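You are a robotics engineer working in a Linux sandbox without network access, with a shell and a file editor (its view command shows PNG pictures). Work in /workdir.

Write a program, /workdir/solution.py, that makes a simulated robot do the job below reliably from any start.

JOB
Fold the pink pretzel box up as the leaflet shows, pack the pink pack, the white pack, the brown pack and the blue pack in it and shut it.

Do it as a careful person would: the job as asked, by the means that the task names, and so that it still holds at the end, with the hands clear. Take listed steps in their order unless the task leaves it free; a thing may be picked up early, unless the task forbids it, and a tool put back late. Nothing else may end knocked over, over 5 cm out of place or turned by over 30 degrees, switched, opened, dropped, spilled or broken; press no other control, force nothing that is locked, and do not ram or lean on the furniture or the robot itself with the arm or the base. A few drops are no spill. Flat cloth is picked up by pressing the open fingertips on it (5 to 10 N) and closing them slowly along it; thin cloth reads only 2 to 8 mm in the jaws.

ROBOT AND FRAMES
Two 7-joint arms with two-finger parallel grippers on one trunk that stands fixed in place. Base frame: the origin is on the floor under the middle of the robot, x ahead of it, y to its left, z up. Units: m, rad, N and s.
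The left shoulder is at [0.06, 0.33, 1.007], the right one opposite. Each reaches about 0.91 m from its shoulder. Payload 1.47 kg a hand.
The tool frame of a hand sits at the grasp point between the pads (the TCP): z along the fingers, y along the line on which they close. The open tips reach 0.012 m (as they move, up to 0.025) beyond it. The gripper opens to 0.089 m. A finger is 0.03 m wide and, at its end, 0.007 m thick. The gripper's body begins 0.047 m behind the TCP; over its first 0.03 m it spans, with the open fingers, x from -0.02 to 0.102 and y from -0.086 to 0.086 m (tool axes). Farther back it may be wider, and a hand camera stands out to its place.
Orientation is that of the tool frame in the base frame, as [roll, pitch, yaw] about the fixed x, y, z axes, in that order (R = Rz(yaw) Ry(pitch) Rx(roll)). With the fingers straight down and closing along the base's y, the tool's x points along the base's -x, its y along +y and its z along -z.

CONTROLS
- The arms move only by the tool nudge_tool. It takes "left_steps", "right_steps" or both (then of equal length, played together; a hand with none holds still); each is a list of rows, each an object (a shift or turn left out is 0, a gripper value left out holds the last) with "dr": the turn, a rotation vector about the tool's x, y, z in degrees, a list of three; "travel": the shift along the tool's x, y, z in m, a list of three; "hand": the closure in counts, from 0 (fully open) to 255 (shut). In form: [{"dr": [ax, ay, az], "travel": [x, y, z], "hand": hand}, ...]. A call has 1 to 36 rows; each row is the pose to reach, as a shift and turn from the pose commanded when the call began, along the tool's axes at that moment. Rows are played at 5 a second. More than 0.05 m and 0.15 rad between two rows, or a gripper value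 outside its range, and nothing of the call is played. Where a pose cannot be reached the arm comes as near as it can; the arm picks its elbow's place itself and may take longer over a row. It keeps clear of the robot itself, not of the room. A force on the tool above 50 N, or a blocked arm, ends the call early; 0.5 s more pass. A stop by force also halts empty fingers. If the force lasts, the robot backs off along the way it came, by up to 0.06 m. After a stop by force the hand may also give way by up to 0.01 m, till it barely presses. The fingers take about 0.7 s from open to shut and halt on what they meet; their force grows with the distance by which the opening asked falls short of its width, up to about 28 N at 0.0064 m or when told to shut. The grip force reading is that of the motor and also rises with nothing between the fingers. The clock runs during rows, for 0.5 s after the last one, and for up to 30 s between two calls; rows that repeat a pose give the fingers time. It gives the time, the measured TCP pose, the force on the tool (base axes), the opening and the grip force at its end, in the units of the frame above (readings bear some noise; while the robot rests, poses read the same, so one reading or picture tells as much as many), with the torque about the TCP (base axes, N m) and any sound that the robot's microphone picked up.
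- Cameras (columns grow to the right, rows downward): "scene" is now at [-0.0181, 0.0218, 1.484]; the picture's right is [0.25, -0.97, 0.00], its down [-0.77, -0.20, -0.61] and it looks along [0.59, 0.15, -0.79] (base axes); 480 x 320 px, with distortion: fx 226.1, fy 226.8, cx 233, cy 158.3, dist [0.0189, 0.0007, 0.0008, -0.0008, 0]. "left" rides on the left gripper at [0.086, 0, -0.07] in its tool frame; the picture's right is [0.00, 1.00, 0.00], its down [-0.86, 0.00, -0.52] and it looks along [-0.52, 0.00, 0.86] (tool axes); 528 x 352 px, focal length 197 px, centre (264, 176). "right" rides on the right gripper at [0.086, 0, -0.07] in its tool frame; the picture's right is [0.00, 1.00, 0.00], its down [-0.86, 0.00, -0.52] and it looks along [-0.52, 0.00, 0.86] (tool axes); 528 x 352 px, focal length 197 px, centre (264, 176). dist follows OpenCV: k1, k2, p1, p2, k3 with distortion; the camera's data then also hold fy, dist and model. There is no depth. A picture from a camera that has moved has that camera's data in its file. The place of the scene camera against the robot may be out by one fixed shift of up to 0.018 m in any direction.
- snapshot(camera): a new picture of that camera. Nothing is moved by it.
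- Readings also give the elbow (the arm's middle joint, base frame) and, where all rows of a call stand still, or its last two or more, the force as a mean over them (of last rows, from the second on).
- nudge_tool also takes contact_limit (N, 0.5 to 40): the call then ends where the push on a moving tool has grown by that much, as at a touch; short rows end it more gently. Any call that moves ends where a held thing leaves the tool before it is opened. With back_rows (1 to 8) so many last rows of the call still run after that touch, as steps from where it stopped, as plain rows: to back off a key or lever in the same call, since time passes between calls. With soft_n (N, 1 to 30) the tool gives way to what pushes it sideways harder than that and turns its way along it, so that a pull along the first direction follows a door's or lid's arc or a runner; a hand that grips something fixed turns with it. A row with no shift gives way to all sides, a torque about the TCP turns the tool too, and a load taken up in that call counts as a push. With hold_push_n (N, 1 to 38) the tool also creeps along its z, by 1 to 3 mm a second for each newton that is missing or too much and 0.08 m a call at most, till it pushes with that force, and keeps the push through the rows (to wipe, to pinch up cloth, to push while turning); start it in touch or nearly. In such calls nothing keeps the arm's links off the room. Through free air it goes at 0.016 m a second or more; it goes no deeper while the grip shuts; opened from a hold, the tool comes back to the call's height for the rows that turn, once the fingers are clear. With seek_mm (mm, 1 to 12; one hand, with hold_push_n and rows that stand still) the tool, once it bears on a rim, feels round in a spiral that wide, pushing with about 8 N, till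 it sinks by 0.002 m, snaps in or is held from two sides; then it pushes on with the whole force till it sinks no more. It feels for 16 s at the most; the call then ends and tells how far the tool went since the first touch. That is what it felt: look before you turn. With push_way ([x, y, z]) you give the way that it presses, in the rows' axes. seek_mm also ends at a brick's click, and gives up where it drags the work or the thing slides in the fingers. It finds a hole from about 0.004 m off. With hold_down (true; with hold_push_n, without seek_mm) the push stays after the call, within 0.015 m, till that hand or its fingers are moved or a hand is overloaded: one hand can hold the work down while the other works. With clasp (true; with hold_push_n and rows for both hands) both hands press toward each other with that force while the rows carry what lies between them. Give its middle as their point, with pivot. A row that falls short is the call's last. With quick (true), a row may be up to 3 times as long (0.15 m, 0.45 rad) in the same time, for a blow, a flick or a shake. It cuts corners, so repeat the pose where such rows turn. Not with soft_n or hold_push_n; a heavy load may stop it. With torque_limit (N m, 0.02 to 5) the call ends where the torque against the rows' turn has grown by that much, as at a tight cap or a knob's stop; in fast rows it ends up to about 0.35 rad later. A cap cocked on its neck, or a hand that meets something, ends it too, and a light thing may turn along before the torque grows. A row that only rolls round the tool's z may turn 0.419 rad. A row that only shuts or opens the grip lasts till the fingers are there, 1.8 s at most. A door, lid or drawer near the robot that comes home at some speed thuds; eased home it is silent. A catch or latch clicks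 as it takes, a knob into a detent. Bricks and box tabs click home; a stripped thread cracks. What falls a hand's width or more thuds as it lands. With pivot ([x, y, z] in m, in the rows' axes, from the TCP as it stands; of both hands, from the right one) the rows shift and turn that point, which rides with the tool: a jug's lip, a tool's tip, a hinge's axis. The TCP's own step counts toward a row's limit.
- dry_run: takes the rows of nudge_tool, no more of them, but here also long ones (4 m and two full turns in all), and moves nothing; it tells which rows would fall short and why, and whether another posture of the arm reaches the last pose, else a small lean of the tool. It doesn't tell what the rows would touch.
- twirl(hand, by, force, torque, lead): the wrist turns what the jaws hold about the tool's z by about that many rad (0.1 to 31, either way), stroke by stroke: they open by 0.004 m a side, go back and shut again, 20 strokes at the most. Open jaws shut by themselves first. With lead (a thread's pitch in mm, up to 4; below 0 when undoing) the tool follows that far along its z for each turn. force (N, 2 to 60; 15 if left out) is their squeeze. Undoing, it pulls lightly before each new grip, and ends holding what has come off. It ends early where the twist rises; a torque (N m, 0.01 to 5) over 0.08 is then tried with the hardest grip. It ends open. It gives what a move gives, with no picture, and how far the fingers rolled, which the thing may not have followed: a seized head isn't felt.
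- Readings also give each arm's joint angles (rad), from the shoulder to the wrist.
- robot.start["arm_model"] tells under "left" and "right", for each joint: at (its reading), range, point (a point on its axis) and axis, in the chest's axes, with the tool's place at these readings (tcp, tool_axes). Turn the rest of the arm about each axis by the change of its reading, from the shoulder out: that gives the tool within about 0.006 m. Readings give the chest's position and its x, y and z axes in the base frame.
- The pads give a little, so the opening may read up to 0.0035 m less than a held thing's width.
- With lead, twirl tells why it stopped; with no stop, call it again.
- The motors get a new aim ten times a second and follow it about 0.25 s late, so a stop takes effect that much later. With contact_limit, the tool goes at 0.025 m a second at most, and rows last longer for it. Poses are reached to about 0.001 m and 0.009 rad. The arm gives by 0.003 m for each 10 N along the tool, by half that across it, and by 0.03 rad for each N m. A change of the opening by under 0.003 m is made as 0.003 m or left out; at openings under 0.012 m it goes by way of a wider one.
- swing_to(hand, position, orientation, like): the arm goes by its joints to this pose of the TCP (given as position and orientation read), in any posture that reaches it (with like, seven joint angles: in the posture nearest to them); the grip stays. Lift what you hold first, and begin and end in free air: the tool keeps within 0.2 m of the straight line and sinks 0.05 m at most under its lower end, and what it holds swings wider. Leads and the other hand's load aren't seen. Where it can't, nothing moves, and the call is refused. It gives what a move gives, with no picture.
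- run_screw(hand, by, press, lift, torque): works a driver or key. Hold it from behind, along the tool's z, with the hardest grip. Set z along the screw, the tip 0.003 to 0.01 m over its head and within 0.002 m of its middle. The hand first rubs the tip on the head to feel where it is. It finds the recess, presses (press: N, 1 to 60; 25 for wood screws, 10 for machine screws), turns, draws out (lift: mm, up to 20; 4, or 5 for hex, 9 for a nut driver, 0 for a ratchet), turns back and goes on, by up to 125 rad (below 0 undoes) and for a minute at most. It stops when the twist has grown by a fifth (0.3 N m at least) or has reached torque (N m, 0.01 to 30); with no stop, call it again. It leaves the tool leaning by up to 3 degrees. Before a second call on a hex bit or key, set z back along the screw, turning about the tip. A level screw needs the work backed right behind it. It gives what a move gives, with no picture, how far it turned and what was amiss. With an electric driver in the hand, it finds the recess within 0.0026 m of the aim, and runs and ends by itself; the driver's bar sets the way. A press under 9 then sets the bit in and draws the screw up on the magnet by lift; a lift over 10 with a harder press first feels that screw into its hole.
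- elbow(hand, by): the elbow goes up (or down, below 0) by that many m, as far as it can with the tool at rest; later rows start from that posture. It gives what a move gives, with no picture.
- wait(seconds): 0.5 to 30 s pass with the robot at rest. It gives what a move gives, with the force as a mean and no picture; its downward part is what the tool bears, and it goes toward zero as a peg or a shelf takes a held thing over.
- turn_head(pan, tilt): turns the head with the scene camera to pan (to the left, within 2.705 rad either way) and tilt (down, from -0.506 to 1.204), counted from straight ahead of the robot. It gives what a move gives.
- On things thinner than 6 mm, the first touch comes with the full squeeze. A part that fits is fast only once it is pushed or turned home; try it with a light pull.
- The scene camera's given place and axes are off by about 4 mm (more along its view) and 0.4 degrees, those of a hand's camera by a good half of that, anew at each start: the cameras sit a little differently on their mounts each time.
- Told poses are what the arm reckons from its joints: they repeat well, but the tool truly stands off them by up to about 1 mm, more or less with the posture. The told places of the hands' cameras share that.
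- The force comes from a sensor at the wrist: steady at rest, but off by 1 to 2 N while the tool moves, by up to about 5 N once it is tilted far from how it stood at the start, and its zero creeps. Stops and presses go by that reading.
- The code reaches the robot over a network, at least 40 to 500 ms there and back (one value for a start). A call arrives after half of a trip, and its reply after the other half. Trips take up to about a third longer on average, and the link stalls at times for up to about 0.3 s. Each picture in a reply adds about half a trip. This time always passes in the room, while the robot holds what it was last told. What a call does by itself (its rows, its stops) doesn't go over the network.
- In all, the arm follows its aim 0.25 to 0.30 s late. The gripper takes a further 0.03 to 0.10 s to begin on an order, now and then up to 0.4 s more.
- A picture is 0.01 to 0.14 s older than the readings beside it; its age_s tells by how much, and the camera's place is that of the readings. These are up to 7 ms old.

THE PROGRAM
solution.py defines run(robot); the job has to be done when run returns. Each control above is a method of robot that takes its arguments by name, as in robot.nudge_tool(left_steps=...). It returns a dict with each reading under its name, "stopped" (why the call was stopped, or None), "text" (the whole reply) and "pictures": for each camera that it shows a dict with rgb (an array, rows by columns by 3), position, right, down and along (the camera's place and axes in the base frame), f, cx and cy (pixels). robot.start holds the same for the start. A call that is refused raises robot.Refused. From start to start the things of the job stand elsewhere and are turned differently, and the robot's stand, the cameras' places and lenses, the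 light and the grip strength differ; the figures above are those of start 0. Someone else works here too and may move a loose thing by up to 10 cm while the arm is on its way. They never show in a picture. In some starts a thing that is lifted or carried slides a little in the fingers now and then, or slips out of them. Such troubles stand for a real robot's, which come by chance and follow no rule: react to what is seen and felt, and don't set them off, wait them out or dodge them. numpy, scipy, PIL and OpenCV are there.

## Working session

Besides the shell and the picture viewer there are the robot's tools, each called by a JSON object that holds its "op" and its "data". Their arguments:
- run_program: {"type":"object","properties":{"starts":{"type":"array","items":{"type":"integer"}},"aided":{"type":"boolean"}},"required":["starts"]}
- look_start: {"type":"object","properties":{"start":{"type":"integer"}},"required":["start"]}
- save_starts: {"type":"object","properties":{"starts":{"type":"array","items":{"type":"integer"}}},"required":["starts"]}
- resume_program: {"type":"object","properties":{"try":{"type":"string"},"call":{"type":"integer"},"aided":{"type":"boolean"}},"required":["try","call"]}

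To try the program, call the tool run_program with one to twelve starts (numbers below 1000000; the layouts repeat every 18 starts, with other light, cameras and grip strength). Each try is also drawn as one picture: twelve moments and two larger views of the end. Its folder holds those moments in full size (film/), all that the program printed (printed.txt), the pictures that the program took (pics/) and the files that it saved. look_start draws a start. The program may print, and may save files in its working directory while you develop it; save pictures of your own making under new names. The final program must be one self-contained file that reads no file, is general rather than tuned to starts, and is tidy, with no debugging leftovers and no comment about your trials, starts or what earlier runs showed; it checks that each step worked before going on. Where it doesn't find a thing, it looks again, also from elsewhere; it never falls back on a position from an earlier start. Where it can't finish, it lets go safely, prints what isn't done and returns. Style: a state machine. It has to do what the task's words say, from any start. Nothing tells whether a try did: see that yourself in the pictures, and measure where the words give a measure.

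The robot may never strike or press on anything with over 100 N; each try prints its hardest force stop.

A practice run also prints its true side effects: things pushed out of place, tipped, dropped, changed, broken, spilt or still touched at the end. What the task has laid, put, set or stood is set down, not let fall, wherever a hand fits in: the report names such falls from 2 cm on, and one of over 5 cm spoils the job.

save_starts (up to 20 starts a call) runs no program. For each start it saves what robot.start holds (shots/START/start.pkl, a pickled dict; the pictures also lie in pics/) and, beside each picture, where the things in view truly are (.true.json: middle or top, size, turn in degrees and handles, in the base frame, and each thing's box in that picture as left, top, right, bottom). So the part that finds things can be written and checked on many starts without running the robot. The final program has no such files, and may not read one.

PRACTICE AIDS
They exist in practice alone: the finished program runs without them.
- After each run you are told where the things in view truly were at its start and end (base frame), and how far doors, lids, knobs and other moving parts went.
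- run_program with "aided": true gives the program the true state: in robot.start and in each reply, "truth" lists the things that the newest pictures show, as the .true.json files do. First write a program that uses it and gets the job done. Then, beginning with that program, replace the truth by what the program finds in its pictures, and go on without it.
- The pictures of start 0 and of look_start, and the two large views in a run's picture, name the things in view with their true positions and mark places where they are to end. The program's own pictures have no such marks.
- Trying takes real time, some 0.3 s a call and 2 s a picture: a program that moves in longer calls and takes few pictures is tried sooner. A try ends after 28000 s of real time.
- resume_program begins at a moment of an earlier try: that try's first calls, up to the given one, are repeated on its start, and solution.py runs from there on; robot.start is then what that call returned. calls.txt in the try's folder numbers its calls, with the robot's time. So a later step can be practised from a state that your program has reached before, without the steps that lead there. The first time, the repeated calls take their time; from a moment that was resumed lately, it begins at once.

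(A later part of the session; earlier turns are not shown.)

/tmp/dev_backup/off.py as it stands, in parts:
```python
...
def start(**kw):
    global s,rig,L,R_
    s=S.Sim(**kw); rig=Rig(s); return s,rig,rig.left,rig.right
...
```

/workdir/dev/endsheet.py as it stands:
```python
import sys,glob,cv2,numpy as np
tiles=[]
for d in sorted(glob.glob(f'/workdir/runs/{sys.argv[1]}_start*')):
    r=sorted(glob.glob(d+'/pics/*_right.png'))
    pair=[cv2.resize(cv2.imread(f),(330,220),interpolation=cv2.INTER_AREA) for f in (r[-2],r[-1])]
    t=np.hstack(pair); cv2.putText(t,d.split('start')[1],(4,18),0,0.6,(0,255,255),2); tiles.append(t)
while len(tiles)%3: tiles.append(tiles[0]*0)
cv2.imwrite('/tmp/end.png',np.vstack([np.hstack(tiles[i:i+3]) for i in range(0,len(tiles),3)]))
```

{"op": "run_program", "data": {"starts": [2025,2026,2027,2028,2029,2030,2031,2032,2033]}}

```text
start 2025: the program ran to its end; ended at 834 s after 498 calls; force stops 0; side effects: none; picture: runs/101_start2025/film.png
truly, at the start (base frame, m): pink pretzel box middle [0.651, 0.226, 0.741], turned 18.0 degrees; pink pack middle [0.546, -0.03, 0.75], turned -21.0 degrees; pink pretzel box inside top [0.651, 0.227, 0.742], turned 18.0 degrees; white pack middle [0.514, -0.15, 0.75], turned 132.0 degrees; brown pack middle [0.701, -0.031, 0.75], turned -80.0 degrees; blue pack middle [0.763, -0.177, 0.75], turned -65.0 degrees; pink pretzel box left back ear middle [0.511, 0.299, 0.741], turned to 0.0 degrees (shut 90.0, open 0.0); pink pretzel box back wall middle [0.615, 0.335, 0.741], turned to -0.0 degrees (shut 90.0, open 0.0); pink pretzel box left lid wing middle [0.483, 0.411, 0.741], turned to 0.0 degrees (shut 90.0, open 0.0); pink pretzel box lid middle [0.581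, 0.44, 0.741], turned to 0.0 degrees (shut 90.0, open 0.0); pink pretzel box left side middle [0.546, 0.191, 0.741], turned to -0.0 degrees (shut 90.0, open 0.0); pink pretzel box right back ear middle [0.72, 0.369, 0.741], turned to 0.0 degrees (shut 90.0, open 0.0); pink pretzel box right lid wing middle [0.676, 0.475, 0.741], turned to 0.0 degrees (shut 90.0, open 0.0); pink pretzel box lid flap middle [0.547, 0.54, 0.741], turned to 0.0 degrees (shut 90.0, open 0.0); pink pretzel box right side middle [0.756, 0.261, 0.741], turned to -0.0 degrees (shut 90.0, open 0.0); pink pretzel box left front ear middle [0.583, 0.083, 0.741], turned to -0.0 degrees (shut 90.0, open 0.0)
truly, at the end (base frame, m): pink pretzel box middle [0.529, 0.019, 0.741], turned 18.0 degrees; pink pretzel box wall top middle [0.555, -0.062, 0.795], turned to 85.7 degrees (shut 90.0, open 0.0); pink pretzel box front wall middle [0.556, -0.064, 0.768], turned to 89.5 degrees (shut 90.0, open 0.0); pink pretzel box lid flap middle [0.553, -0.056, 0.774], turned to 88.4 degrees (shut 90.0, open 0.0); pink pretzel box inner wall middle [0.554, -0.059, 0.769], turned to 93.5 degrees (shut 90.0, open 0.0); pink pretzel box right front ear middle [0.607, -0.045, 0.768], turned to 89.6 degrees (shut 90.0, open 0.0); pink pretzel box lid middle [0.527, 0.024, 0.796], turned to 91.4 degrees (shut 90.0, open 0.0); pink pretzel box right lid wing middle [0.604, 0.045, 0.775], turned to 91.2 degrees (shut 90.0, open 0.0); pink pretzel box right side middle [0.609, 0.045, 0.768], turned to 89.4 degrees (shut 90.0, open 0.0); white tray middle [0.61, -0.34, 0.75], turned -90.0 degrees; pink pretzel box left lid wing middle [0.452, -0.004, 0.775], turned to 89.7 degrees (shut 90.0, open 0.0); pink pretzel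 box left side middle [0.449, -0.007, 0.768], turned to 90.1 degrees (shut 90.0, open 0.0); pink pretzel box back wall middle [0.502, 0.103, 0.768], turned to 87.9 degrees (shut 90.0, open 0.0)
truly, parts that move: pink pretzel box left back ear turns from 90 (shut) to 0 (open) degrees: 0 at the start, -11.4 to 172 on the way, 91.8 at the end; pink pretzel box back wall turns from 90 (shut) to 0 (open) degrees: -0 at the start, -2.7 to 90.5 on the way, 87.9 at the end; pink pretzel box left lid wing turns from 90 (shut) to 0 (open) degrees: 0 at the start, -0.2 to 172 on the way, 89.7 at the end; pink pretzel box lid turns from 90 (shut) to 0 (open) degrees: 0 at the start, 0 to 91.6 on the way, 91.4 at the end; pink pretzel box left side turns from 90 (shut) to 0 (open) degrees: -0 at the start, -0 to 144.5 on the way, 90.1 at the end; pink pretzel box right back ear turns from 90 (shut) to 0 (open) degrees: 0 at the start, -10.5 to 172 on the way, 90.4 at the end; pink pretzel box right lid wing turns from 90 (shut) to 0 (open) degrees: 0 at the start, 0 to 172 on the way, 91.2 at the end; pink pretzel box lid flap turns from 90 (shut) to 0 (open) degrees: 0 at the start, -16.1 to 153.8 on the way, 88.4 at the end
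Done.

start 2026: the program ran to its end; ended at 830 s after 508 calls; force stops 0; side effects: none; picture: runs/101_start2026/film.png
truly, at the start (base frame, m): pink pretzel box middle [0.629, 0.169, 0.741], turned -26.0 degrees; pink pack middle [0.518, -0.025, 0.752], turned 7.0 degrees; pink pretzel box inside top [0.629, 0.17, 0.742], turned -26.0 degrees; white pack middle [0.562, -0.132, 0.75], turned -93.0 degrees; brown pack middle [0.778, -0.045, 0.75], turned -6.0 degrees; blue pack middle [0.679, -0.076, 0.75], turned -123.0 degrees; pink pretzel box left front ear middle [0.479, 0.115, 0.741], turned to -0.0 degrees (shut 90.0, open 0.0); pink pretzel box left side middle [0.529, 0.217, 0.741], turned to 0.0 degrees (shut 90.0, open 0.0); pink pretzel box left back ear middle [0.579, 0.319, 0.741], turned to 0.0 degrees (shut 90.0, open 0.0); pink pretzel box front wall middle [0.578, 0.066, 0.741], turned to -0.0 degrees (shut 90.0, open 0.0); pink pretzel box wall top middle [0.566, 0.04, 0.741], turned to -0.0 degrees (shut 90.0, open 0.0); pink pretzel box inner wall middle [0.553, 0.014, 0.741], turned to -0.0 degrees (shut 90.0, open 0.0); white tray middle [0.66, -0.29, 0.75], turned -90.0 degrees; pink pretzel box back wall middle [0.679, 0.271, 0.741], turned to -0.0 degrees (shut 90.0, open 0.0); pink pretzel box left lid wing middle [0.637, 0.419, 0.741], turned to 0.0 degrees (shut 90.0, open 0.0); pink pretzel box right front ear middle [0.678, 0.018, 0.741], turned to -0.0 degrees (shut 90.0, open 0.0)
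truly, at the end (base frame, m): pink pretzel box middle [0.58, 0.022, 0.741], turned 18.0 degrees; pink pretzel box wall top middle [0.607, -0.059, 0.795], turned to 85.4 degrees (shut 90.0, open 0.0); pink pretzel box lid flap middle [0.605, -0.053, 0.775], turned to 88.7 degrees (shut 90.0, open 0.0); pink pretzel box front wall middle [0.608, -0.061, 0.768], turned to 89.5 degrees (shut 90.0, open 0.0); pink pretzel box inner wall middle [0.606, -0.056, 0.769], turned to 93.8 degrees (shut 90.0, open 0.0); pink pretzel box right front ear middle [0.659, -0.042, 0.768], turned to 89.6 degrees (shut 90.0, open 0.0); white tray middle [0.66, -0.29, 0.75], turned -90.0 degrees; pink pretzel box lid middle [0.579, 0.027, 0.796], turned to 91.1 degrees (shut 90.0, open 0.0); pink pretzel box right lid wing middle [0.656, 0.048, 0.775], turned to 90.8 degrees (shut 90.0, open 0.0); pink pretzel box right side middle [0.66, 0.048, 0.768], turned to 90.2 degrees (shut 90.0, open 0.0); pink pretzel box left lid wing middle [0.504, -0.002, 0.775], turned to 90.2 degrees (shut 90.0, open 0.0); pink pretzel box left side middle [0.501, -0.005, 0.768], turned to 89.4 degrees (shut 90.0, open 0.0); pink pretzel box back wall middle [0.553, 0.105, 0.768], turned to 87.9 degrees (shut 90.0, open 0.0)
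truly, parts that move: pink pretzel box left front ear turns from 90 (shut) to 0 (open) degrees: -0 at the start, -12 to 164.5 on the way, 89.6 at the end; pink pretzel box left side turns from 90 (shut) to 0 (open) degrees: 0 at the start, 0 to 144.6 on the way, 89.4 at the end; pink pretzel box left back ear turns from 90 (shut) to 0 (open) degrees: 0 at the start, -11.9 to 172 on the way, 90.7 at the end; pink pretzel box front wall turns from 90 (shut) to 0 (open) degrees: -0 at the start, -0 to 96.5 on the way, 89.5 at the end; pink pretzel box wall top turns from 90 (shut) to 0 (open) degrees: -0 at the start, -0.1 to 88.3 on the way, 85.4 at the end; pink pretzel box inner wall turns from 90 (shut) to 0 (open) degrees: -0 at the start, -0 to 108.2 on the way, 93.8 at the end; pink pretzel box back wall turns from 90 (shut) to 0 (open) degrees: -0 at the start, -1.5 to 90.5 on the way, 87.9 at the end; pink pretzel box left lid wing turns from 90 (shut) to 0 (open) degrees: 0 at the start, -0.2 to 172 on the way, 90.2 at the end
clear: the right hand lost what it held
fill: the brown pack lies askew
Done.

start 2027: the program ran to its end; ended at 1096 s after 612 calls; force stops 0; side effects: none; picture: runs/101_start2027/film.png
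truly, at the start (base frame, m): pink pretzel box middle [0.621, 0.111, 0.741], turned 22.0 degrees; pink pack middle [0.538, -0.141, 0.75], turned 20.0 degrees; pink pretzel box inside top [0.621, 0.112, 0.742], turned 22.0 degrees; white pack middle [0.549, -0.272, 0.75], turned -114.0 degrees; brown pack middle [0.664, -0.189, 0.75], turned -96.0 degrees; blue pack middle [0.861, -0.199, 0.75], turned -75.0 degrees; white tray middle [0.66, -0.44, 0.75], turned -90.0 degrees; pink pretzel box left back ear middle [0.477, 0.176, 0.741], turned to 0.0 degrees (shut 90.0, open 0.0); pink pretzel box left side middle [0.518, 0.07, 0.741], turned to -0.0 degrees (shut 90.0, open 0.0); pink pretzel box left lid wing middle [0.443, 0.286, 0.741], turned to 0.0 degrees (shut 90.0, open 0.0); pink pretzel box back wall middle [0.579, 0.217, 0.741], turned to -0.0 degrees (shut 90.0, open 0.0); pink pretzel box left front ear middle [0.561, -0.036, 0.741], turned to -0.0 degrees (shut 90.0, open 0.0); pink pretzel box lid middle [0.538, 0.32, 0.741], turned to 0.0 degrees (shut 90.0, open 0.0); pink pretzel box front wall middle [0.663, 0.005, 0.741], turned to -0.0 degrees (shut 90.0, open 0.0); pink pretzel box right back ear middle [0.682, 0.257, 0.741], turned to 0.0 degrees (shut 90.0, open 0.0); pink pretzel box wall top middle [0.674, -0.023, 0.741], turned to -0.0 degrees (shut 90.0, open 0.0)
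truly, at the end (base frame, m): pink pretzel box middle [0.585, 0.018, 0.741], turned 18.0 degrees; pink pretzel box wall top middle [0.611, -0.063, 0.795], turned to 84.1 degrees (shut 90.0, open 0.0); pink pretzel box lid flap middle [0.609, -0.057, 0.774], turned to 88.6 degrees (shut 90.0, open 0.0); pink pretzel box front wall middle [0.612, -0.065, 0.768], turned to 89.5 degrees (shut 90.0, open 0.0); pink pretzel box inner wall middle [0.611, -0.06, 0.769], turned to 95.1 degrees (shut 90.0, open 0.0); pink pretzel box right front ear middle [0.663, -0.046, 0.768], turned to 89.6 degrees (shut 90.0, open 0.0); pink pretzel box lid middle [0.584, 0.023, 0.796], turned to 91.2 degrees (shut 90.0, open 0.0); pink pretzel box right lid wing middle [0.661, 0.044, 0.775], turned to 91.4 degrees (shut 90.0, open 0.0); pink pretzel box right side middle [0.665, 0.044, 0.768], turned to 89.5 degrees (shut 90.0, open 0.0); pink pretzel box left lid wing middle [0.509, -0.005, 0.775], turned to 90.6 degrees (shut 90.0, open 0.0); pink pretzel box left side middle [0.506, -0.007, 0.768], turned to 89.5 degrees (shut 90.0, open 0.0); pink pretzel box back wall middle [0.558, 0.102, 0.768], turned to 88.0 degrees (shut 90.0, open 0.0); white tray middle [0.66, -0.44, 0.75], turned -90.0 degrees; box leaflet middle [0.929, 0.093, 0.873], turned -88.0 degrees; fountain auger middle [0.78, 0.52, 0.815], turned -90.0 degrees; small fountain tier middle [0.675, 0.57, 0.753], turned -90.0 degrees
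truly, parts that move: pink pretzel box left back ear turns from 90 (shut) to 0 (open) degrees: 0 at the start, -12.8 to 172 on the way, 93.5 at the end; pink pretzel box left side turns from 90 (shut) to 0 (open) degrees: -0 at the start, -0.1 to 145 on the way, 89.5 at the end; pink pretzel box left lid wing turns from 90 (shut) to 0 (open) degrees: 0 at the start, -0.1 to 172 on the way, 90.6 at the end; pink pretzel box back wall turns from 90 (shut) to 0 (open) degrees: -0 at the start, -2.2 to 90.5 on the way, 88 at the end; pink pretzel box left front ear turns from 90 (shut) to 0 (open) degrees: -0 at the start, -12.8 to 163.7 on the way, 89.6 at the end; pink pretzel box lid turns from 90 (shut) to 0 (open) degrees: 0 at the start, -0.1 to 91.6 on the way, 91.2 at the end; pink pretzel box front wall turns from 90 (shut) to 0 (open) degrees: -0 at the start, -0 to 96.5 on the way, 89.5 at the end; pink pretzel box right back ear turns from 90 (shut) to 0 (open) degrees: 0 at the start, -9.5 to 172 on the way, 92.7 at the end
fill: the right hand lost what it held
fill: the right hand lost what it held
fill: the right hand lost what it held
Done.

start 2028: the program ran to its end; ended at 855 s after 465 calls; force stops 0; side effects: none; picture: runs/101_start2028/film.png
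truly, at the start (base frame, m): pink pretzel box middle [0.588, 0.145, 0.741], turned 22.0 degrees; pink pack middle [0.589, -0.124, 0.75], turned 17.0 degrees; pink pretzel box inside top [0.587, 0.146, 0.742], turned 22.0 degrees; white pack middle [0.472, -0.207, 0.75], turned -129.0 degrees; brown pack middle [0.688, -0.203, 0.75], turned -78.0 degrees; blue pack middle [0.496, -0.088, 0.75], turned 84.0 degrees; pink pretzel box left back ear middle [0.443, 0.21, 0.741], turned to 0.0 degrees (shut 90.0, open 0.0); pink pretzel box left side middle [0.485, 0.104, 0.741], turned to -0.0 degrees (shut 90.0, open 0.0); pink pretzel box back wall middle [0.545, 0.251, 0.741], turned to -0.0 degrees (shut 90.0, open 0.0); pink pretzel box left lid wing middle [0.408, 0.32, 0.741], turned to 0.0 degrees (shut 90.0, open 0.0); pink pretzel box left front ear middle [0.528, -0.002, 0.741], turned to -0.0 degrees (shut 90.0, open 0.0); white tray middle [0.61, -0.39, 0.75], turned -90.0 degrees; pink pretzel box lid middle [0.504, 0.354, 0.741], turned to 0.0 degrees (shut 90.0, open 0.0); pink pretzel box front wall middle [0.63, 0.039, 0.741], turned to -0.0 degrees (shut 90.0, open 0.0); pink pretzel box right back ear middle [0.648, 0.292, 0.741], turned to 0.0 degrees (shut 90.0, open 0.0); pink pretzel box wall top middle [0.641, 0.012, 0.741], turned to -0.0 degrees (shut 90.0, open 0.0)
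truly, at the end (base frame, m): pink pretzel box middle [0.533, 0.019, 0.741], turned 18.0 degrees; pink pretzel box wall top middle [0.559, -0.062, 0.795], turned to 85.8 degrees (shut 90.0, open 0.0); pink pretzel box lid flap middle [0.557, -0.056, 0.775], turned to 88.6 degrees (shut 90.0, open 0.0); pink pretzel box front wall middle [0.56, -0.064, 0.768], turned to 89.5 degrees (shut 90.0, open 0.0); pink pretzel box inner wall middle [0.558, -0.059, 0.769], turned to 93.4 degrees (shut 90.0, open 0.0); pink pretzel box right front ear middle [0.611, -0.045, 0.768], turned to 89.6 degrees (shut 90.0, open 0.0); pink pretzel box lid middle [0.531, 0.024, 0.796], turned to 91.2 degrees (shut 90.0, open 0.0); pink pretzel box right lid wing middle [0.608, 0.045, 0.775], turned to 91.8 degrees (shut 90.0, open 0.0); pink pretzel box right side middle [0.612, 0.045, 0.768], turned to 89.7 degrees (shut 90.0, open 0.0); pink pretzel box left lid wing middle [0.456, -0.005, 0.775], turned to 90.7 degrees (shut 90.0, open 0.0); pink pretzel box left side middle [0.453, -0.007, 0.768], turned to 89.4 degrees (shut 90.0, open 0.0); white tray middle [0.61, -0.39, 0.75], turned -90.0 degrees; pink pretzel box back wall middle [0.505, 0.102, 0.768], turned to 87.9 degrees (shut 90.0, open 0.0)
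truly, parts that move: pink pretzel box left back ear turns from 90 (shut) to 0 (open) degrees: 0 at the start, -10.7 to 172 on the way, 91.7 at the end; pink pretzel box left side turns from 90 (shut) to 0 (open) degrees: -0 at the start, -0 to 143.9 on the way, 89.4 at the end; pink pretzel box back wall turns from 90 (shut) to 0 (open) degrees: -0 at the start, -2.4 to 90.5 on the way, 87.9 at the end; pink pretzel box left lid wing turns from 90 (shut) to 0 (open) degrees: 0 at the start, -0.2 to 172 on the way, 90.7 at the end; pink pretzel box left front ear turns from 90 (shut) to 0 (open) degrees: -0 at the start, -10.7 to 163.7 on the way, 89.6 at the end; pink pretzel box lid turns from 90 (shut) to 0 (open) degrees: 0 at the start, 0 to 91.6 on the way, 91.2 at the end; pink pretzel box front wall turns from 90 (shut) to 0 (open) degrees: -0 at the start, -0 to 96 on the way, 89.5 at the end; pink pretzel box right back ear turns from 90 (shut) to 0 (open) degrees: 0 at the start, -9.6 to 172 on the way, 91.9 at the end
Done.

start 2029: the program ran to its end; ended at 948 s after 479 calls; force stops 0; side effects: none; picture: runs/101_start2029/film.png
truly, at the start (base frame, m): pink pretzel box middle [0.55, 0.248, 0.741], turned 10.0 degrees; pink pack middle [0.359, -0.121, 0.75], turned -101.0 degrees; pink pretzel box inside top [0.55, 0.249, 0.742], turned 10.0 degrees; white pack middle [0.414, -0.005, 0.75], turned -90.0 degrees; brown pack middle [0.61, -0.023, 0.75], turned -111.0 degrees; blue pack middle [0.712, -0.066, 0.75], turned -79.0 degrees; pink pretzel box left side middle [0.441, 0.229, 0.741], turned to -0.0 degrees (shut 90.0, open 0.0); pink pretzel box left back ear middle [0.422, 0.341, 0.741], turned to 0.0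 degrees (shut 90.0, open 0.0); white tray middle [0.51, -0.29, 0.75], turned -90.0 degrees; pink pretzel box left front ear middle [0.46, 0.117, 0.741], turned to -0.0 degrees (shut 90.0, open 0.0); pink pretzel box back wall middle [0.531, 0.361, 0.741], turned to -0.0 degrees (shut 90.0, open 0.0); pink pretzel box front wall middle [0.569, 0.135, 0.741], turned to -0.0 degrees (shut 90.0, open 0.0); pink pretzel box inner wall middle [0.579, 0.078, 0.741], turned to -0.0 degrees (shut 90.0, open 0.0); pink pretzel box left lid wing middle [0.411, 0.456, 0.741], turned to 0.0 degrees (shut 90.0, open 0.0); pink pretzel box wall top middle [0.574, 0.106, 0.741], turned to -0.0 degrees (shut 90.0, open 0.0); pink pretzel box lid middle [0.512, 0.47, 0.741], turned to 0.0 degrees (shut 90.0, open 0.0)
truly, at the end (base frame, m): pink pretzel box middle [0.431, -0.02, 0.741], turned 18.0 degrees; pink pretzel box wall top middle [0.457, -0.101, 0.795], turned to 85.3 degrees (shut 90.0, open 0.0); pink pretzel box front wall middle [0.458, -0.103, 0.768], turned to 89.5 degrees (shut 90.0, open 0.0); pink pretzel box lid flap middle [0.455, -0.095, 0.774], turned to 88.3 degrees (shut 90.0, open 0.0); pink pretzel box inner wall middle [0.456, -0.098, 0.769], turned to 93.9 degrees (shut 90.0, open 0.0); pink pretzel box right front ear middle [0.509, -0.084, 0.768], turned to 89.6 degrees (shut 90.0, open 0.0); white tray middle [0.51, -0.29, 0.75], turned -90.0 degrees; pink pretzel box lid middle [0.43, -0.015, 0.796], turned to 91.5 degrees (shut 90.0, open 0.0); pink pretzel box right lid wing middle [0.506, 0.006, 0.774], turned to 91.6 degrees (shut 90.0, open 0.0); pink pretzel box right side middle [0.511, 0.005, 0.768], turned to 89.9 degrees (shut 90.0,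 open 0.0); pink pretzel box left lid wing middle [0.355, -0.043, 0.774], turned to 91.1 degrees (shut 90.0, open 0.0); pink pretzel box left side middle [0.352, -0.045, 0.768], turned to 90.3 degrees (shut 90.0, open 0.0); pink pretzel box back wall middle [0.404, 0.064, 0.768], turned to 87.9 degrees (shut 90.0, open 0.0)
truly, parts that move: pink pretzel box left side turns from 90 (shut) to 0 (open) degrees: -0 at the start, -0 to 144.4 on the way, 90.3 at the end; pink pretzel box left back ear turns from 90 (shut) to 0 (open) degrees: 0 at the start, -11.4 to 172 on the way, 92.2 at the end; pink pretzel box left front ear turns from 90 (shut) to 0 (open) degrees: -0 at the start, -11.4 to 164.4 on the way, 89.6 at the end; pink pretzel box back wall turns from 90 (shut) to 0 (open) degrees: -0 at the start, -2.3 to 90.5 on the way, 87.9 at the end; pink pretzel box front wall turns from 90 (shut) to 0 (open) degrees: -0 at the start, -0 to 96.3 on the way, 89.5 at the end; pink pretzel box inner wall turns from 90 (shut) to 0 (open) degrees: -0 at the start, -0 to 108.1 on the way, 93.9 at the end; pink pretzel box left lid wing turns from 90 (shut) to 0 (open) degrees: 0 at the start, -0.1 to 172 on the way, 91.1 at the end; pink pretzel box wall top turns from 90 (shut) to 0 (open) degrees: -0 at the start, -0.1 to 88.3 on the way, 85.3 at the end
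Done.

start 2030: the program ran to its end; ended at 876 s after 471 calls; force stops 0; side effects: none; picture: runs/101_start2030/film.png
truly, at the start (base frame, m): pink pretzel box middle [0.551, 0.18, 0.741], turned -2.0 degrees; pink pack middle [0.446, -0.063, 0.75], turned 158.0 degrees; pink pretzel box inside top [0.551, 0.181, 0.742], turned -2.0 degrees; white pack middle [0.49, -0.17, 0.75], turned 63.0 degrees; brown pack middle [0.607, -0.093, 0.75], turned -38.0 degrees; blue pack middle [0.719, -0.133, 0.75], turned -157.0 degrees; pink pretzel box left side middle [0.441, 0.184, 0.741], turned to -0.0 degrees (shut 90.0, open 0.0); pink pretzel box left front ear middle [0.436, 0.07, 0.741], turned to -0.0 degrees (shut 90.0, open 0.0); pink pretzel box left back ear middle [0.446, 0.298, 0.741], turned to 0.0 degrees (shut 90.0, open 0.0); pink pretzel box front wall middle [0.547, 0.066, 0.741], turned to -0.0 degrees (shut 90.0, open 0.0); pink pretzel box back wall middle [0.556, 0.294, 0.741], turned to -0.0 degrees (shut 90.0, open 0.0); pink pretzel box wall top middle [0.545, 0.036, 0.741], turned to -0.0 degrees (shut 90.0, open 0.0); pink pretzel box inner wall middle [0.544, 0.008, 0.741], turned to -0.0 degrees (shut 90.0, open 0.0); pink pretzel box right side middle [0.662, 0.175, 0.741], turned to -0.0 degrees (shut 90.0, open 0.0); pink pretzel box left lid wing middle [0.459, 0.412, 0.741], turned to 0.0 degrees (shut 90.0, open 0.0); pink pretzel box right front ear middle [0.657, 0.062, 0.741], turned to -0.0 degrees (shut 90.0, open 0.0)
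truly, at the end (base frame, m): pink pretzel box middle [0.532, 0.02, 0.741], turned 18.0 degrees; pink pretzel box wall top middle [0.558, -0.061, 0.795], turned to 85.7 degrees (shut 90.0, open 0.0); pink pretzel box front wall middle [0.559, -0.063, 0.768], turned to 89.5 degrees (shut 90.0, open 0.0); pink pretzel box lid flap middle [0.556, -0.055, 0.774], turned to 88.4 degrees (shut 90.0, open 0.0); pink pretzel box inner wall middle [0.557, -0.058, 0.769], turned to 93.5 degrees (shut 90.0, open 0.0); pink pretzel box right front ear middle [0.61, -0.044, 0.768], turned to 89.6 degrees (shut 90.0, open 0.0); pink pretzel box lid middle [0.53, 0.025, 0.796], turned to 91.5 degrees (shut 90.0, open 0.0); pink pretzel box right lid wing middle [0.608, 0.046, 0.774], turned to 90.1 degrees (shut 90.0, open 0.0); white tray middle [0.61, -0.34, 0.75], turned -90.0 degrees; pink pretzel box right side middle [0.612, 0.046, 0.768], turned to 89.4 degrees (shut 90.0, open 0.0); pink pretzel box left lid wing middle [0.455, -0.003, 0.774], turned to 89.6 degrees (shut 90.0, open 0.0); pink pretzel box left side middle [0.452, -0.005, 0.768], turned to 89.5 degrees (shut 90.0, open 0.0); pink pretzel box back wall middle [0.505, 0.104, 0.768], turned to 87.9 degrees (shut 90.0, open 0.0)
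truly, parts that move: pink pretzel box left side turns from 90 (shut) to 0 (open) degrees: -0 at the start, -0.1 to 143.4 on the way, 89.5 at the end; pink pretzel box left front ear turns from 90 (shut) to 0 (open) degrees: -0 at the start, -9.6 to 163.7 on the way, 89.6 at the end; pink pretzel box left back ear turns from 90 (shut) to 0 (open) degrees: 0 at the start, -9.6 to 172 on the way, 93.3 at the end; pink pretzel box front wall turns from 90 (shut) to 0 (open) degrees: -0 at the start, -0 to 96.9 on the way, 89.5 at the end; pink pretzel box back wall turns from 90 (shut) to 0 (open) degrees: -0 at the start, -1.5 to 90.5 on the way, 87.9 at the end; pink pretzel box wall top turns from 90 (shut) to 0 (open) degrees: -0 at the start, -0.1 to 88.3 on the way, 85.7 at the end; pink pretzel box inner wall turns from 90 (shut) to 0 (open) degrees: -0 at the start, -0 to 107.5 on the way, 93.5 at the end; pink pretzel box right side turns from 90 (shut) to 0 (open) degrees: -0 at the start, -0 to 143.9 on the way, 89.4 at the end
Done.

start 2031: the program ran to its end; ended at 805 s after 488 calls; force stops 0; side effects: none; picture: runs/101_start2031/film.png
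truly, at the start (base frame, m): pink pretzel box middle [0.648, 0.245, 0.741], turned 26.0 degrees; pink pack middle [0.54, 0.002, 0.75], turned 141.0 degrees; pink pretzel box inside top [0.648, 0.246, 0.742], turned 26.0 degrees; white pack middle [0.547, -0.119, 0.75], turned -14.0 degrees; brown pack middle [0.683, -0.026, 0.75], turned 79.0 degrees; blue pack middle [0.714, -0.12, 0.75], turned 91.0 degrees; pink pretzel box left back ear middle [0.5, 0.3, 0.741], turned to 0.0 degrees (shut 90.0, open 0.0); pink pretzel box left side middle [0.549, 0.197, 0.741], turned to -0.0 degrees (shut 90.0, open 0.0); pink pretzel box left lid wing middle [0.458, 0.407, 0.741], turned to 0.0 degrees (shut 90.0, open 0.0); pink pretzel box left front ear middle [0.598, 0.095, 0.741], turned to -0.0 degrees (shut 90.0, open 0.0); pink pretzel box back wall middle [0.599, 0.348, 0.741], turned to -0.0 degrees (shut 90.0, open 0.0); white tray middle [0.66, -0.29, 0.75], turned -90.0 degrees; pink pretzel box lid middle [0.551, 0.448, 0.741], turned to 0.0 degrees (shut 90.0, open 0.0); pink pretzel box front wall middle [0.698, 0.142, 0.741], turned to -0.0 degrees (shut 90.0, open 0.0); pink pretzel box wall top middle [0.711, 0.116, 0.741], turned to -0.0 degrees (shut 90.0, open 0.0); pink pretzel box inner wall middle [0.723, 0.09, 0.741], turned to -0.0 degrees (shut 90.0, open 0.0)
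truly, at the end (base frame, m): pink pretzel box middle [0.579, 0.018, 0.741], turned 18.0 degrees; pink pretzel box wall top middle [0.605, -0.063, 0.795], turned to 85.9 degrees (shut 90.0, open 0.0); pink pretzel box lid flap middle [0.603, -0.057, 0.775], turned to 88.6 degrees (shut 90.0, open 0.0); pink pretzel box front wall middle [0.605, -0.065, 0.768], turned to 89.5 degrees (shut 90.0, open 0.0); pink pretzel box inner wall middle [0.604, -0.06, 0.769], turned to 93.3 degrees (shut 90.0, open 0.0); pink pretzel box right front ear middle [0.657, -0.046, 0.768], turned to 89.6 degrees (shut 90.0, open 0.0); white tray middle [0.66, -0.29, 0.75], turned -90.0 degrees; pink pretzel box lid middle [0.577, 0.024, 0.797], turned to 91.2 degrees (shut 90.0, open 0.0); pink pretzel box right lid wing middle [0.654, 0.044, 0.775], turned to 90.9 degrees (shut 90.0, open 0.0); pink pretzel box right side middle [0.659, 0.044, 0.768], turned to 89.4 degrees (shut 90.0, open 0.0); pink pretzel box left lid wing middle [0.502, -0.005, 0.775], turned to 88.6 degrees (shut 90.0, open 0.0); pink pretzel box left side middle [0.499, -0.007, 0.768], turned to 89.4 degrees (shut 90.0, open 0.0); pink pretzel box back wall middle [0.552, 0.102, 0.768], turned to 87.8 degrees (shut 90.0, open 0.0)
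truly, parts that move: pink pretzel box left back ear turns from 90 (shut) to 0 (open) degrees: 0 at the start, -8.5 to 172 on the way, 90.1 at the end; pink pretzel box left side turns from 90 (shut) to 0 (open) degrees: -0 at the start, -0 to 142.8 on the way, 89.4 at the end; pink pretzel box left lid wing turns from 90 (shut) to 0 (open) degrees: 0 at the start, -0.5 to 171.6 on the way, 88.6 at the end; pink pretzel box left front ear turns from 90 (shut) to 0 (open) degrees: -0 at the start, -8.5 to 163.7 on the way, 89.6 at the end; pink pretzel box back wall turns from 90 (shut) to 0 (open) degrees: -0 at the start, -2.9 to 90.5 on the way, 87.8 at the end; pink pretzel box lid turns from 90 (shut) to 0 (open) degrees: 0 at the start, -0.1 to 91.6 on the way, 91.2 at the end; pink pretzel box front wall turns from 90 (shut) to 0 (open) degrees: -0 at the start, -0 to 96 on the way, 89.5 at the end; pink pretzel box wall top turns from 90 (shut) to 0 (open) degrees: -0 at the start, -0.1 to 88.5 on the way, 85.9 at the end
Done.

start 2032: the program ran to its end; ended at 840 s after 521 calls; force stops 0; side effects: none; picture: runs/101_start2032/film.png
truly, at the start (base frame, m): pink pretzel box middle [0.611, 0.21, 0.741], turned 21.0 degrees; pink pack middle [0.526, -0.001, 0.75], turned -94.0 degrees; pink pretzel box inside top [0.61, 0.211, 0.742], turned 21.0 degrees; white pack middle [0.544, -0.12, 0.75], turned 100.0 degrees; brown pack middle [0.709, -0.01, 0.75], turned 83.0 degrees; blue pack middle [0.692, -0.115, 0.75], turned -27.0 degrees; pink pretzel box left side middle [0.507, 0.171, 0.741], turned to -0.0 degrees (shut 90.0, open 0.0); pink pretzel box left back ear middle [0.467, 0.277, 0.741], turned to 0.0 degrees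 (shut 90.0, open 0.0); white tray middle [0.66, -0.29, 0.75], turned -90.0 degrees; pink pretzel box left front ear middle [0.548, 0.064, 0.741], turned to -0.0 degrees (shut 90.0, open 0.0); pink pretzel box back wall middle [0.57, 0.317, 0.741], turned to -0.0 degrees (shut 90.0, open 0.0); pink pretzel box left lid wing middle [0.435, 0.388, 0.741], turned to 0.0 degrees (shut 90.0, open 0.0); pink pretzel box front wall middle [0.651, 0.103, 0.741], turned to -0.0 degrees (shut 90.0, open 0.0); pink pretzel box wall top middle [0.662, 0.076, 0.741], turned to -0.0 degrees (shut 90.0, open 0.0); pink pretzel box inner wall middle [0.672, 0.049, 0.741], turned to -0.0 degrees (shut 90.0, open 0.0); pink pretzel box lid middle [0.531, 0.42, 0.741], turned to 0.0 degrees (shut 90.0, open 0.0)
truly, at the end (base frame, m): pink pretzel box middle [0.581, 0.018, 0.741], turned 17.0 degrees; pink pretzel box wall top middle [0.606, -0.063, 0.795], turned to 85.4 degrees (shut 90.0, open 0.0); pink pretzel box front wall middle [0.607, -0.066, 0.768], turned to 89.5 degrees (shut 90.0, open 0.0); pink pretzel box lid flap middle [0.604, -0.058, 0.773], turned to 88.0 degrees (shut 90.0, open 0.0); pink pretzel box inner wall middle [0.605, -0.061, 0.769], turned to 93.8 degrees (shut 90.0, open 0.0); pink pretzel box right front ear middle [0.658, -0.047, 0.768], turned to 89.6 degrees (shut 90.0, open 0.0); white tray middle [0.66, -0.29, 0.75], turned -90.0 degrees; pink pretzel box lid middle [0.579, 0.023, 0.795], turned to 91.9 degrees (shut 90.0, open 0.0); pink pretzel box right lid wing middle [0.656, 0.043, 0.774], turned to 91.1 degrees (shut 90.0, open 0.0); pink pretzel box right side middle [0.661, 0.043, 0.768], turned to 89.7 degrees (shut 90.0, open 0.0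); pink pretzel box left lid wing middle [0.504, -0.004, 0.774], turned to 89.7 degrees (shut 90.0, open 0.0); pink pretzel box left side middle [0.501, -0.007, 0.768], turned to 89.4 degrees (shut 90.0, open 0.0); pink pretzel box back wall middle [0.555, 0.102, 0.768], turned to 87.9 degrees (shut 90.0, open 0.0)
truly, parts that move: pink pretzel box left side turns from 90 (shut) to 0 (open) degrees: -0 at the start, -0 to 143.7 on the way, 89.4 at the end; pink pretzel box left back ear turns from 90 (shut) to 0 (open) degrees: 0 at the start, -10.4 to 172 on the way, 90.7 at the end; pink pretzel box left front ear turns from 90 (shut) to 0 (open) degrees: -0 at the start, -10.4 to 164.3 on the way, 89.6 at the end; pink pretzel box back wall turns from 90 (shut) to 0 (open) degrees: -0 at the start, -2.6 to 90.5 on the way, 87.9 at the end; pink pretzel box left lid wing turns from 90 (shut) to 0 (open) degrees: 0 at the start, -0.1 to 172 on the way, 89.7 at the end; pink pretzel box front wall turns from 90 (shut) to 0 (open) degrees: -0 at the start, -0 to 96.2 on the way, 89.5 at the end; pink pretzel box wall top turns from 90 (shut) to 0 (open) degrees: -0 at the start, -0.1 to 88.3 on the way, 85.4 at the end; pink pretzel box inner wall turns from 90 (shut) to 0 (open) degrees: -0 at the start, -0 to 107.8 on the way, 93.8 at the end
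Done.

start 2033: the program ran to its end; ended at 764 s after 444 calls; force stops 0; side effects: none; picture: runs/101_start2033/film.png
truly, at the start (base frame, m): pink pretzel box middle [0.508, 0.119, 0.741], turned -36.0 degrees; pink pack middle [0.435, -0.062, 0.752], turned -69.0 degrees; pink pretzel box inside top [0.509, 0.12, 0.742], turned -36.0 degrees; white pack middle [0.459, -0.189, 0.75], turned -89.0 degrees; brown pack middle [0.732, -0.089, 0.75], turned 168.0 degrees; blue pack middle [0.629, -0.099, 0.75], turned -115.0 degrees; pink pretzel box back wall middle [0.576, 0.211, 0.741], turned to -0.0 degrees (shut 90.0, open 0.0); pink pretzel box right back ear middle [0.664, 0.145, 0.741], turned to 0.0 degrees (shut 90.0, open 0.0); pink pretzel box left back ear middle [0.487, 0.276, 0.741], turned to 0.0 degrees (shut 90.0, open 0.0); white tray middle [0.56, -0.34, 0.75], turned -90.0 degrees; pink pretzel box lid middle [0.641, 0.3, 0.741], turned to 0.0 degrees (shut 90.0, open 0.0); pink pretzel box right side middle [0.597, 0.053, 0.741], turned to 0.0 degrees (shut 90.0, open 0.0); pink pretzel box left side middle [0.419, 0.184, 0.741], turned to -0.0 degrees (shut 90.0, open 0.0); pink pretzel box right lid wing middle [0.725, 0.243, 0.741], turned to 0.0 degrees (shut 90.0, open 0.0); pink pretzel box left lid wing middle [0.562, 0.363, 0.741], turned to 0.0 degrees (shut 90.0, open 0.0); pink pretzel box lid flap middle [0.705, 0.385, 0.741], turned to 0.0 degrees (shut 90.0, open 0.0)
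truly, at the end (base frame, m): pink pretzel box wall top middle [0.507, -0.075, 0.795], turned to 85.6 degrees (shut 90.0, open 0.0); pink pretzel box front wall middle [0.507, -0.077, 0.768], turned to 89.5 degrees (shut 90.0, open 0.0); pink pretzel box inner wall middle [0.506, -0.072, 0.769], turned to 93.6 degrees (shut 90.0, open 0.0); pink pretzel box right front ear middle [0.558, -0.057, 0.768], turned to 89.6 degrees (shut 90.0, open 0.0); pink pretzel box lid middle [0.478, 0.009, 0.792], turned to 92.4 degrees (shut 90.0, open 0.0); white tray middle [0.56, -0.339, 0.75], turned -90.0 degrees; pink pretzel box right lid wing middle [0.554, 0.032, 0.77], turned to 90.7 degrees (shut 90.0, open 0.0); pink pretzel box right side middle [0.559, 0.033, 0.768], turned to 89.4 degrees (shut 90.0, open 0.0); pink pretzel box left side middle [0.4, -0.022, 0.768], turned to 89.4 degrees (shut 90.0, open 0.0); pink pretzel box back wall middle [0.451, 0.088, 0.768], turned to 89.7 degrees (shut 90.0, open 0.0)
truly, parts that move: pink pretzel box back wall turns from 90 (shut) to 0 (open) degrees: -0 at the start, -1.8 to 90.5 on the way, 89.7 at the end; pink pretzel box right back ear turns from 90 (shut) to 0 (open) degrees: 0 at the start, -8.1 to 172 on the way, 90.8 at the end; pink pretzel box left back ear turns from 90 (shut) to 0 (open) degrees: 0 at the start, -11.7 to 172 on the way, 90.4 at the end; pink pretzel box lid turns from 90 (shut) to 0 (open) degrees: 0 at the start, 0 to 92.4 on the way, 92.4 at the end; pink pretzel box right side turns from 90 (shut) to 0 (open) degrees: 0 at the start, 0 to 142.7 on the way, 89.4 at the end; pink pretzel box left side turns from 90 (shut) to 0 (open) degrees: -0 at the start, -0 to 144.4 on the way, 89.4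 at the end; pink pretzel box right lid wing turns from 90 (shut) to 0 (open) degrees: 0 at the start, 0 to 172 on the way, 90.7 at the end; pink pretzel box left lid wing turns from 90 (shut) to 0 (open) degrees: 0 at the start, -0.1 to 172 on the way, 89.4 at the end
Done.
```

```bash
cd /workdir && cmp solution.py dev/bak2/solution_100.py && cmp solution.py runs/101_start2033/solution.py && echo same && python3 dev/endsheet.py 101 && for d in runs/10[01]_*; do echo "$d: $(tr '\n' ';' < $d/printed.txt)"; done
```

```text
same
runs/100_start2016: Done.;
runs/100_start2017: Done.;
runs/100_start2018: Done.;
runs/100_start2019: Done.;
runs/100_start2020: Done.;
runs/100_start2021: Done.;
runs/100_start2022: Done.;
runs/100_start2023: Done.;
runs/100_start2024: fill: the right hand lost what it held;Done.;
runs/101_start2025: Done.;
runs/101_start2026: clear: the right hand lost what it held;fill: the brown pack lies askew;Done.;
runs/101_start2027: fill: the right hand lost what it held;fill: the right hand lost what it held;fill: the right hand lost what it held;Done.;
runs/101_start2028: Done.;
runs/101_start2029: Done.;
runs/101_start2030: Done.;
runs/101_start2031: Done.;
runs/101_start2032: Done.;
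runs/101_start2033: Done.;
```

View /tmp/end.png

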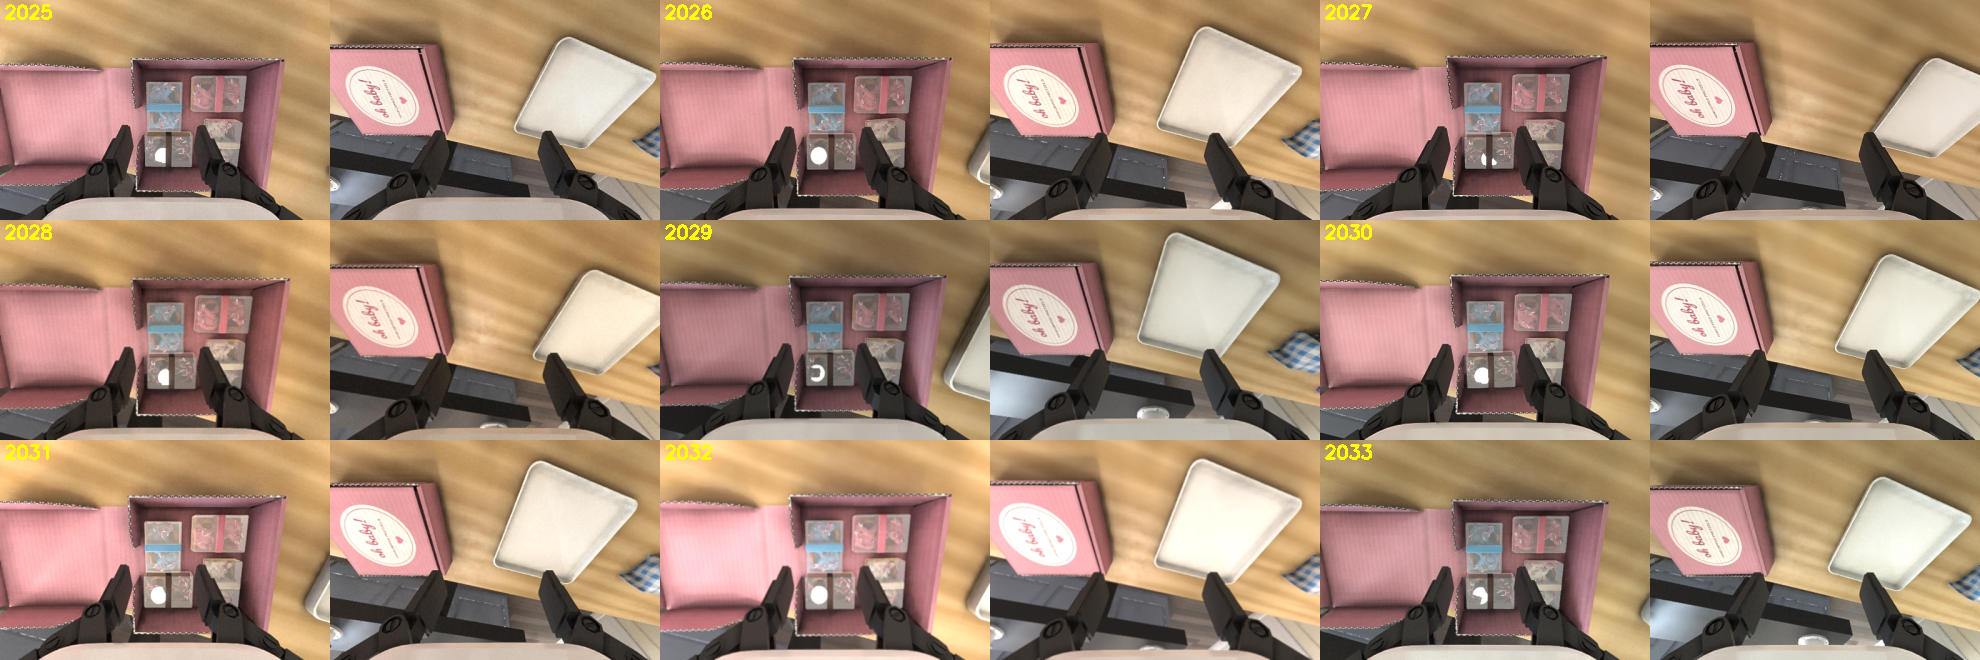

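```bash
cd /workdir && sed -n 95,112p runs/101_start2033/calls.txt | cut -c1-220; echo; for d in runs/10[01]_*; do echo "$d $(ls $d/pics | grep -c '_left.png') left pics, $(ls $d/pics | grep -c '_right.png') right: $(ls $d/pics | grep png | sed 's/.*_\(.\).*/\1/' | tr -d '\n')"; done
```

```text
95 157.7 s nudge_tool
96 157.8 s snapshot
97 161.1 s swing_to
98 162.3 s nudge_tool
99 163.8 s nudge_tool
100 166.1 s nudge_tool
101 168.8 s nudge_tool
102 171.0 s nudge_tool
103 176.5 s nudge_tool
104 178.6 s nudge_tool
105 180.1 s nudge_tool
106 180.2 s snapshot
107 182.3 s swing_to
108 183.6 s nudge_tool
109 185.3 s nudge_tool
110 188.0 s nudge_tool
111 193.5 s nudge_tool
112 196.4 s nudge_tool

runs/100_start2016 37 left pics, 42 right: lrslrllrrrrrrrrrrrlllllllllrrrrrrrlrrrrlllllllrlllllllrlrrlrrrrlrrrrlrrrrlrllllr
runs/100_start2017 40 left pics, 37 right: lrslrllrlrrrrrlllllllllllrrrrrrrlrrrrlllllllrlllllllrlrrlrrrrlrrrrlrrrrlrllllr
runs/100_start2018 37 left pics, 38 right: lrslrllrrrrrrrlllllllllrrrrrrrlrrrrlllllllrlllllllrlrrlrrrrlrrrrlrrrrlrllllr
runs/100_start2019 37 left pics, 36 right: lrslrllrrrrrlllllllllrrrrrrrlrrrrlllllllrlllllllrlrrlrrrrlrrrrlrrrrlrllllr
runs/100_start2020 37 left pics, 40 right: lrslrllrrrrrrrrrlllllllllrrrrrrrlrrrrlllllllrlllllllrlrrlrrrrlrrrrlrrrrlrllllr
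runs/100_start2021 37 left pics, 40 right: lrslrllrrrrrrrrrlllllllllrrrrrrrlrrrrlllllllrlllllllrlrrlrrrrlrrrrlrrrrlrllllr
runs/100_start2022 38 left pics, 45 right: lrslrllrrrrrrrrrrrrrrllllllllllrrrrrrrlrrrrlllllllrlllllllrlrrlrrrrlrrrrlrrrrlrllllr
runs/100_start2023 38 left pics, 36 right: lrslrllrrrrrllllllllllrrrrrrrlrrrrlllllllrlllllllrlrrlrrrrlrrrrlrrrrlrllllr
runs/100_start2024 39 left pics, 45 right: lrslrllrrrrrrrrrrrlllllllllrrrrrrrlrrrrlllllllrlllllllrlrrlrrrrlrlrrlrrrrlrrrrlrllllr
runs/101_start2025 38 left pics, 44 right: lrslrllrrrrrrrrrrrrrllllllllllrrrrrrrlrrrrlllllllrlllllllrlrrlrrrrlrrrrlrrrrlrllllr
runs/101_start2026 40 left pics, 49 right: lrslrllrrrrrlrrrrrrrrrllllllllrrrrrrrlrrrrlllllllrlllllllrlrrlrrrrlrrrrlrlrlrrlrrrrlrllllr
runs/101_start2027 48 left pics, 54 right: lrslrllrlrrrrrrrrrllllllllllllrrrrrrrlrrrrlllllllrlllllllrlrrlrrrlrrlrrrrlrrrrlrrrllrrlrrrrlrlrrlrllllr
runs/101_start2028 40 left pics, 37 right: lrslrllrrrrrlllllllllllrrrrrrrlrrrrlllllllrlllllllrlrrlrrrrlrrrlrrlrrrrlrllllr
runs/101_start2029 38 left pics, 42 right: lrslrllrrrrrrrrrrrllllllllllrrrrrrrlrrrrlllllllrlllllllrlrrlrrrrlrrrrlrrrrlrllllr
runs/101_start2030 37 left pics, 42 right: lrslrllrrrrrrrrrrrlllllllllrrrrrrrlrrrrlllllllrlllllllrlrrlrrrrlrrrrlrrrrlrllllr
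runs/101_start2031 39 left pics, 40 right: lrslrllrrrrrrrrrlllllllllllrrrrrrrlrrrrlllllllrlllllllrlrrlrrrrlrrrrlrrrrlrllllr
runs/101_start2032 40 left pics, 45 right: lrslrllrrrrrrrrrrrrrrllllllllllllrrrrrrrlrrrrlllllllrlllllllrlrrlrrrrlrrrrlrrrrlrllllr
runs/101_start2033 37 left pics, 38 right: lrslrllrrrrrrrlllllllllrrrrrrrlrrrrlllllllrlllllllrlrrlrrrrlrrrrlrrrrlrllllr
```

```bash
cd /workdir && python3 - <<'E'
import glob,re,os
for d in sorted(glob.glob('runs/10[01]_*')):
    cams=[f.split('_')[-1][0] for f in sorted(glob.glob(d+'/pics/*.png'))][3:]
    seg=[];s=n=0
    for l in open(d+'/calls.txt'):
        w=l.split()[-1]
        if w=='snapshot': seg.append((s,n)); s=n=0
        elif w=='swing_to': s+=1
        else: n+=1
    m=list(re.finditer('l{8,}',''.join(cams)))[0]
    print(d[-4:],len(cams)==len(seg),' '.join(f'{a}/{b}' for a,b in seg[m.start():m.end()]))
E
awk 'length>120' solution.py | wc -l; grep -c -i "truth\|pickle\|imwrite" solution.py
```

```text
2016 True 1/7 3/12 3/11 0/0 1/0 0/7 1/9 1/6 3/10
2017 True 1/7 3/12 3/11 3/11 3/11 0/0 1/0 0/7 1/8 1/6 3/10
2018 True 1/7 3/12 3/11 0/0 1/0 0/7 1/8 1/6 3/10
2019 True 0/8 3/12 3/11 0/0 1/0 0/7 1/8 1/6 3/10
2020 True 1/7 3/12 0/0 1/0 0/7 1/9 1/8 1/6 3/10
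2021 True 1/7 3/12 3/11 0/0 1/0 0/7 1/8 1/6 3/10
2022 True 1/7 3/12 3/11 0/0 1/0 0/7 1/8 1/8 1/6 3/10
2023 True 1/7 3/12 3/11 0/0 1/0 0/7 1/8 1/8 1/6 3/10
2024 True 1/7 3/12 3/11 0/0 1/0 0/7 1/8 1/6 3/10
2025 True 1/7 3/12 3/11 3/11 0/0 1/0 0/7 1/8 1/6 3/10
2026 True 0/8 3/12 0/0 1/0 0/7 1/8 1/6 3/10
2027 True 1/7 3/12 3/11 3/11 3/11 3/11 0/0 1/0 0/7 1/8 1/6 3/10
2028 True 1/7 3/12 3/11 3/11 3/11 0/0 1/0 0/7 1/8 1/6 3/10
2029 True 1/7 3/12 3/11 0/0 1/0 0/7 1/9 1/8 1/6 3/10
2030 True 1/7 3/12 3/11 0/0 1/0 0/7 1/8 1/6 3/10
2031 True 1/7 3/12 3/11 3/11 3/11 0/0 1/0 0/7 1/8 1/6 3/10
2032 True 1/7 3/12 3/11 3/11 3/11 3/11 0/0 1/0 0/7 1/8 1/6 3/10
2033 True 1/7 3/12 3/11 0/0 1/0 0/7 1/8 1/6 3/10
0
0
```

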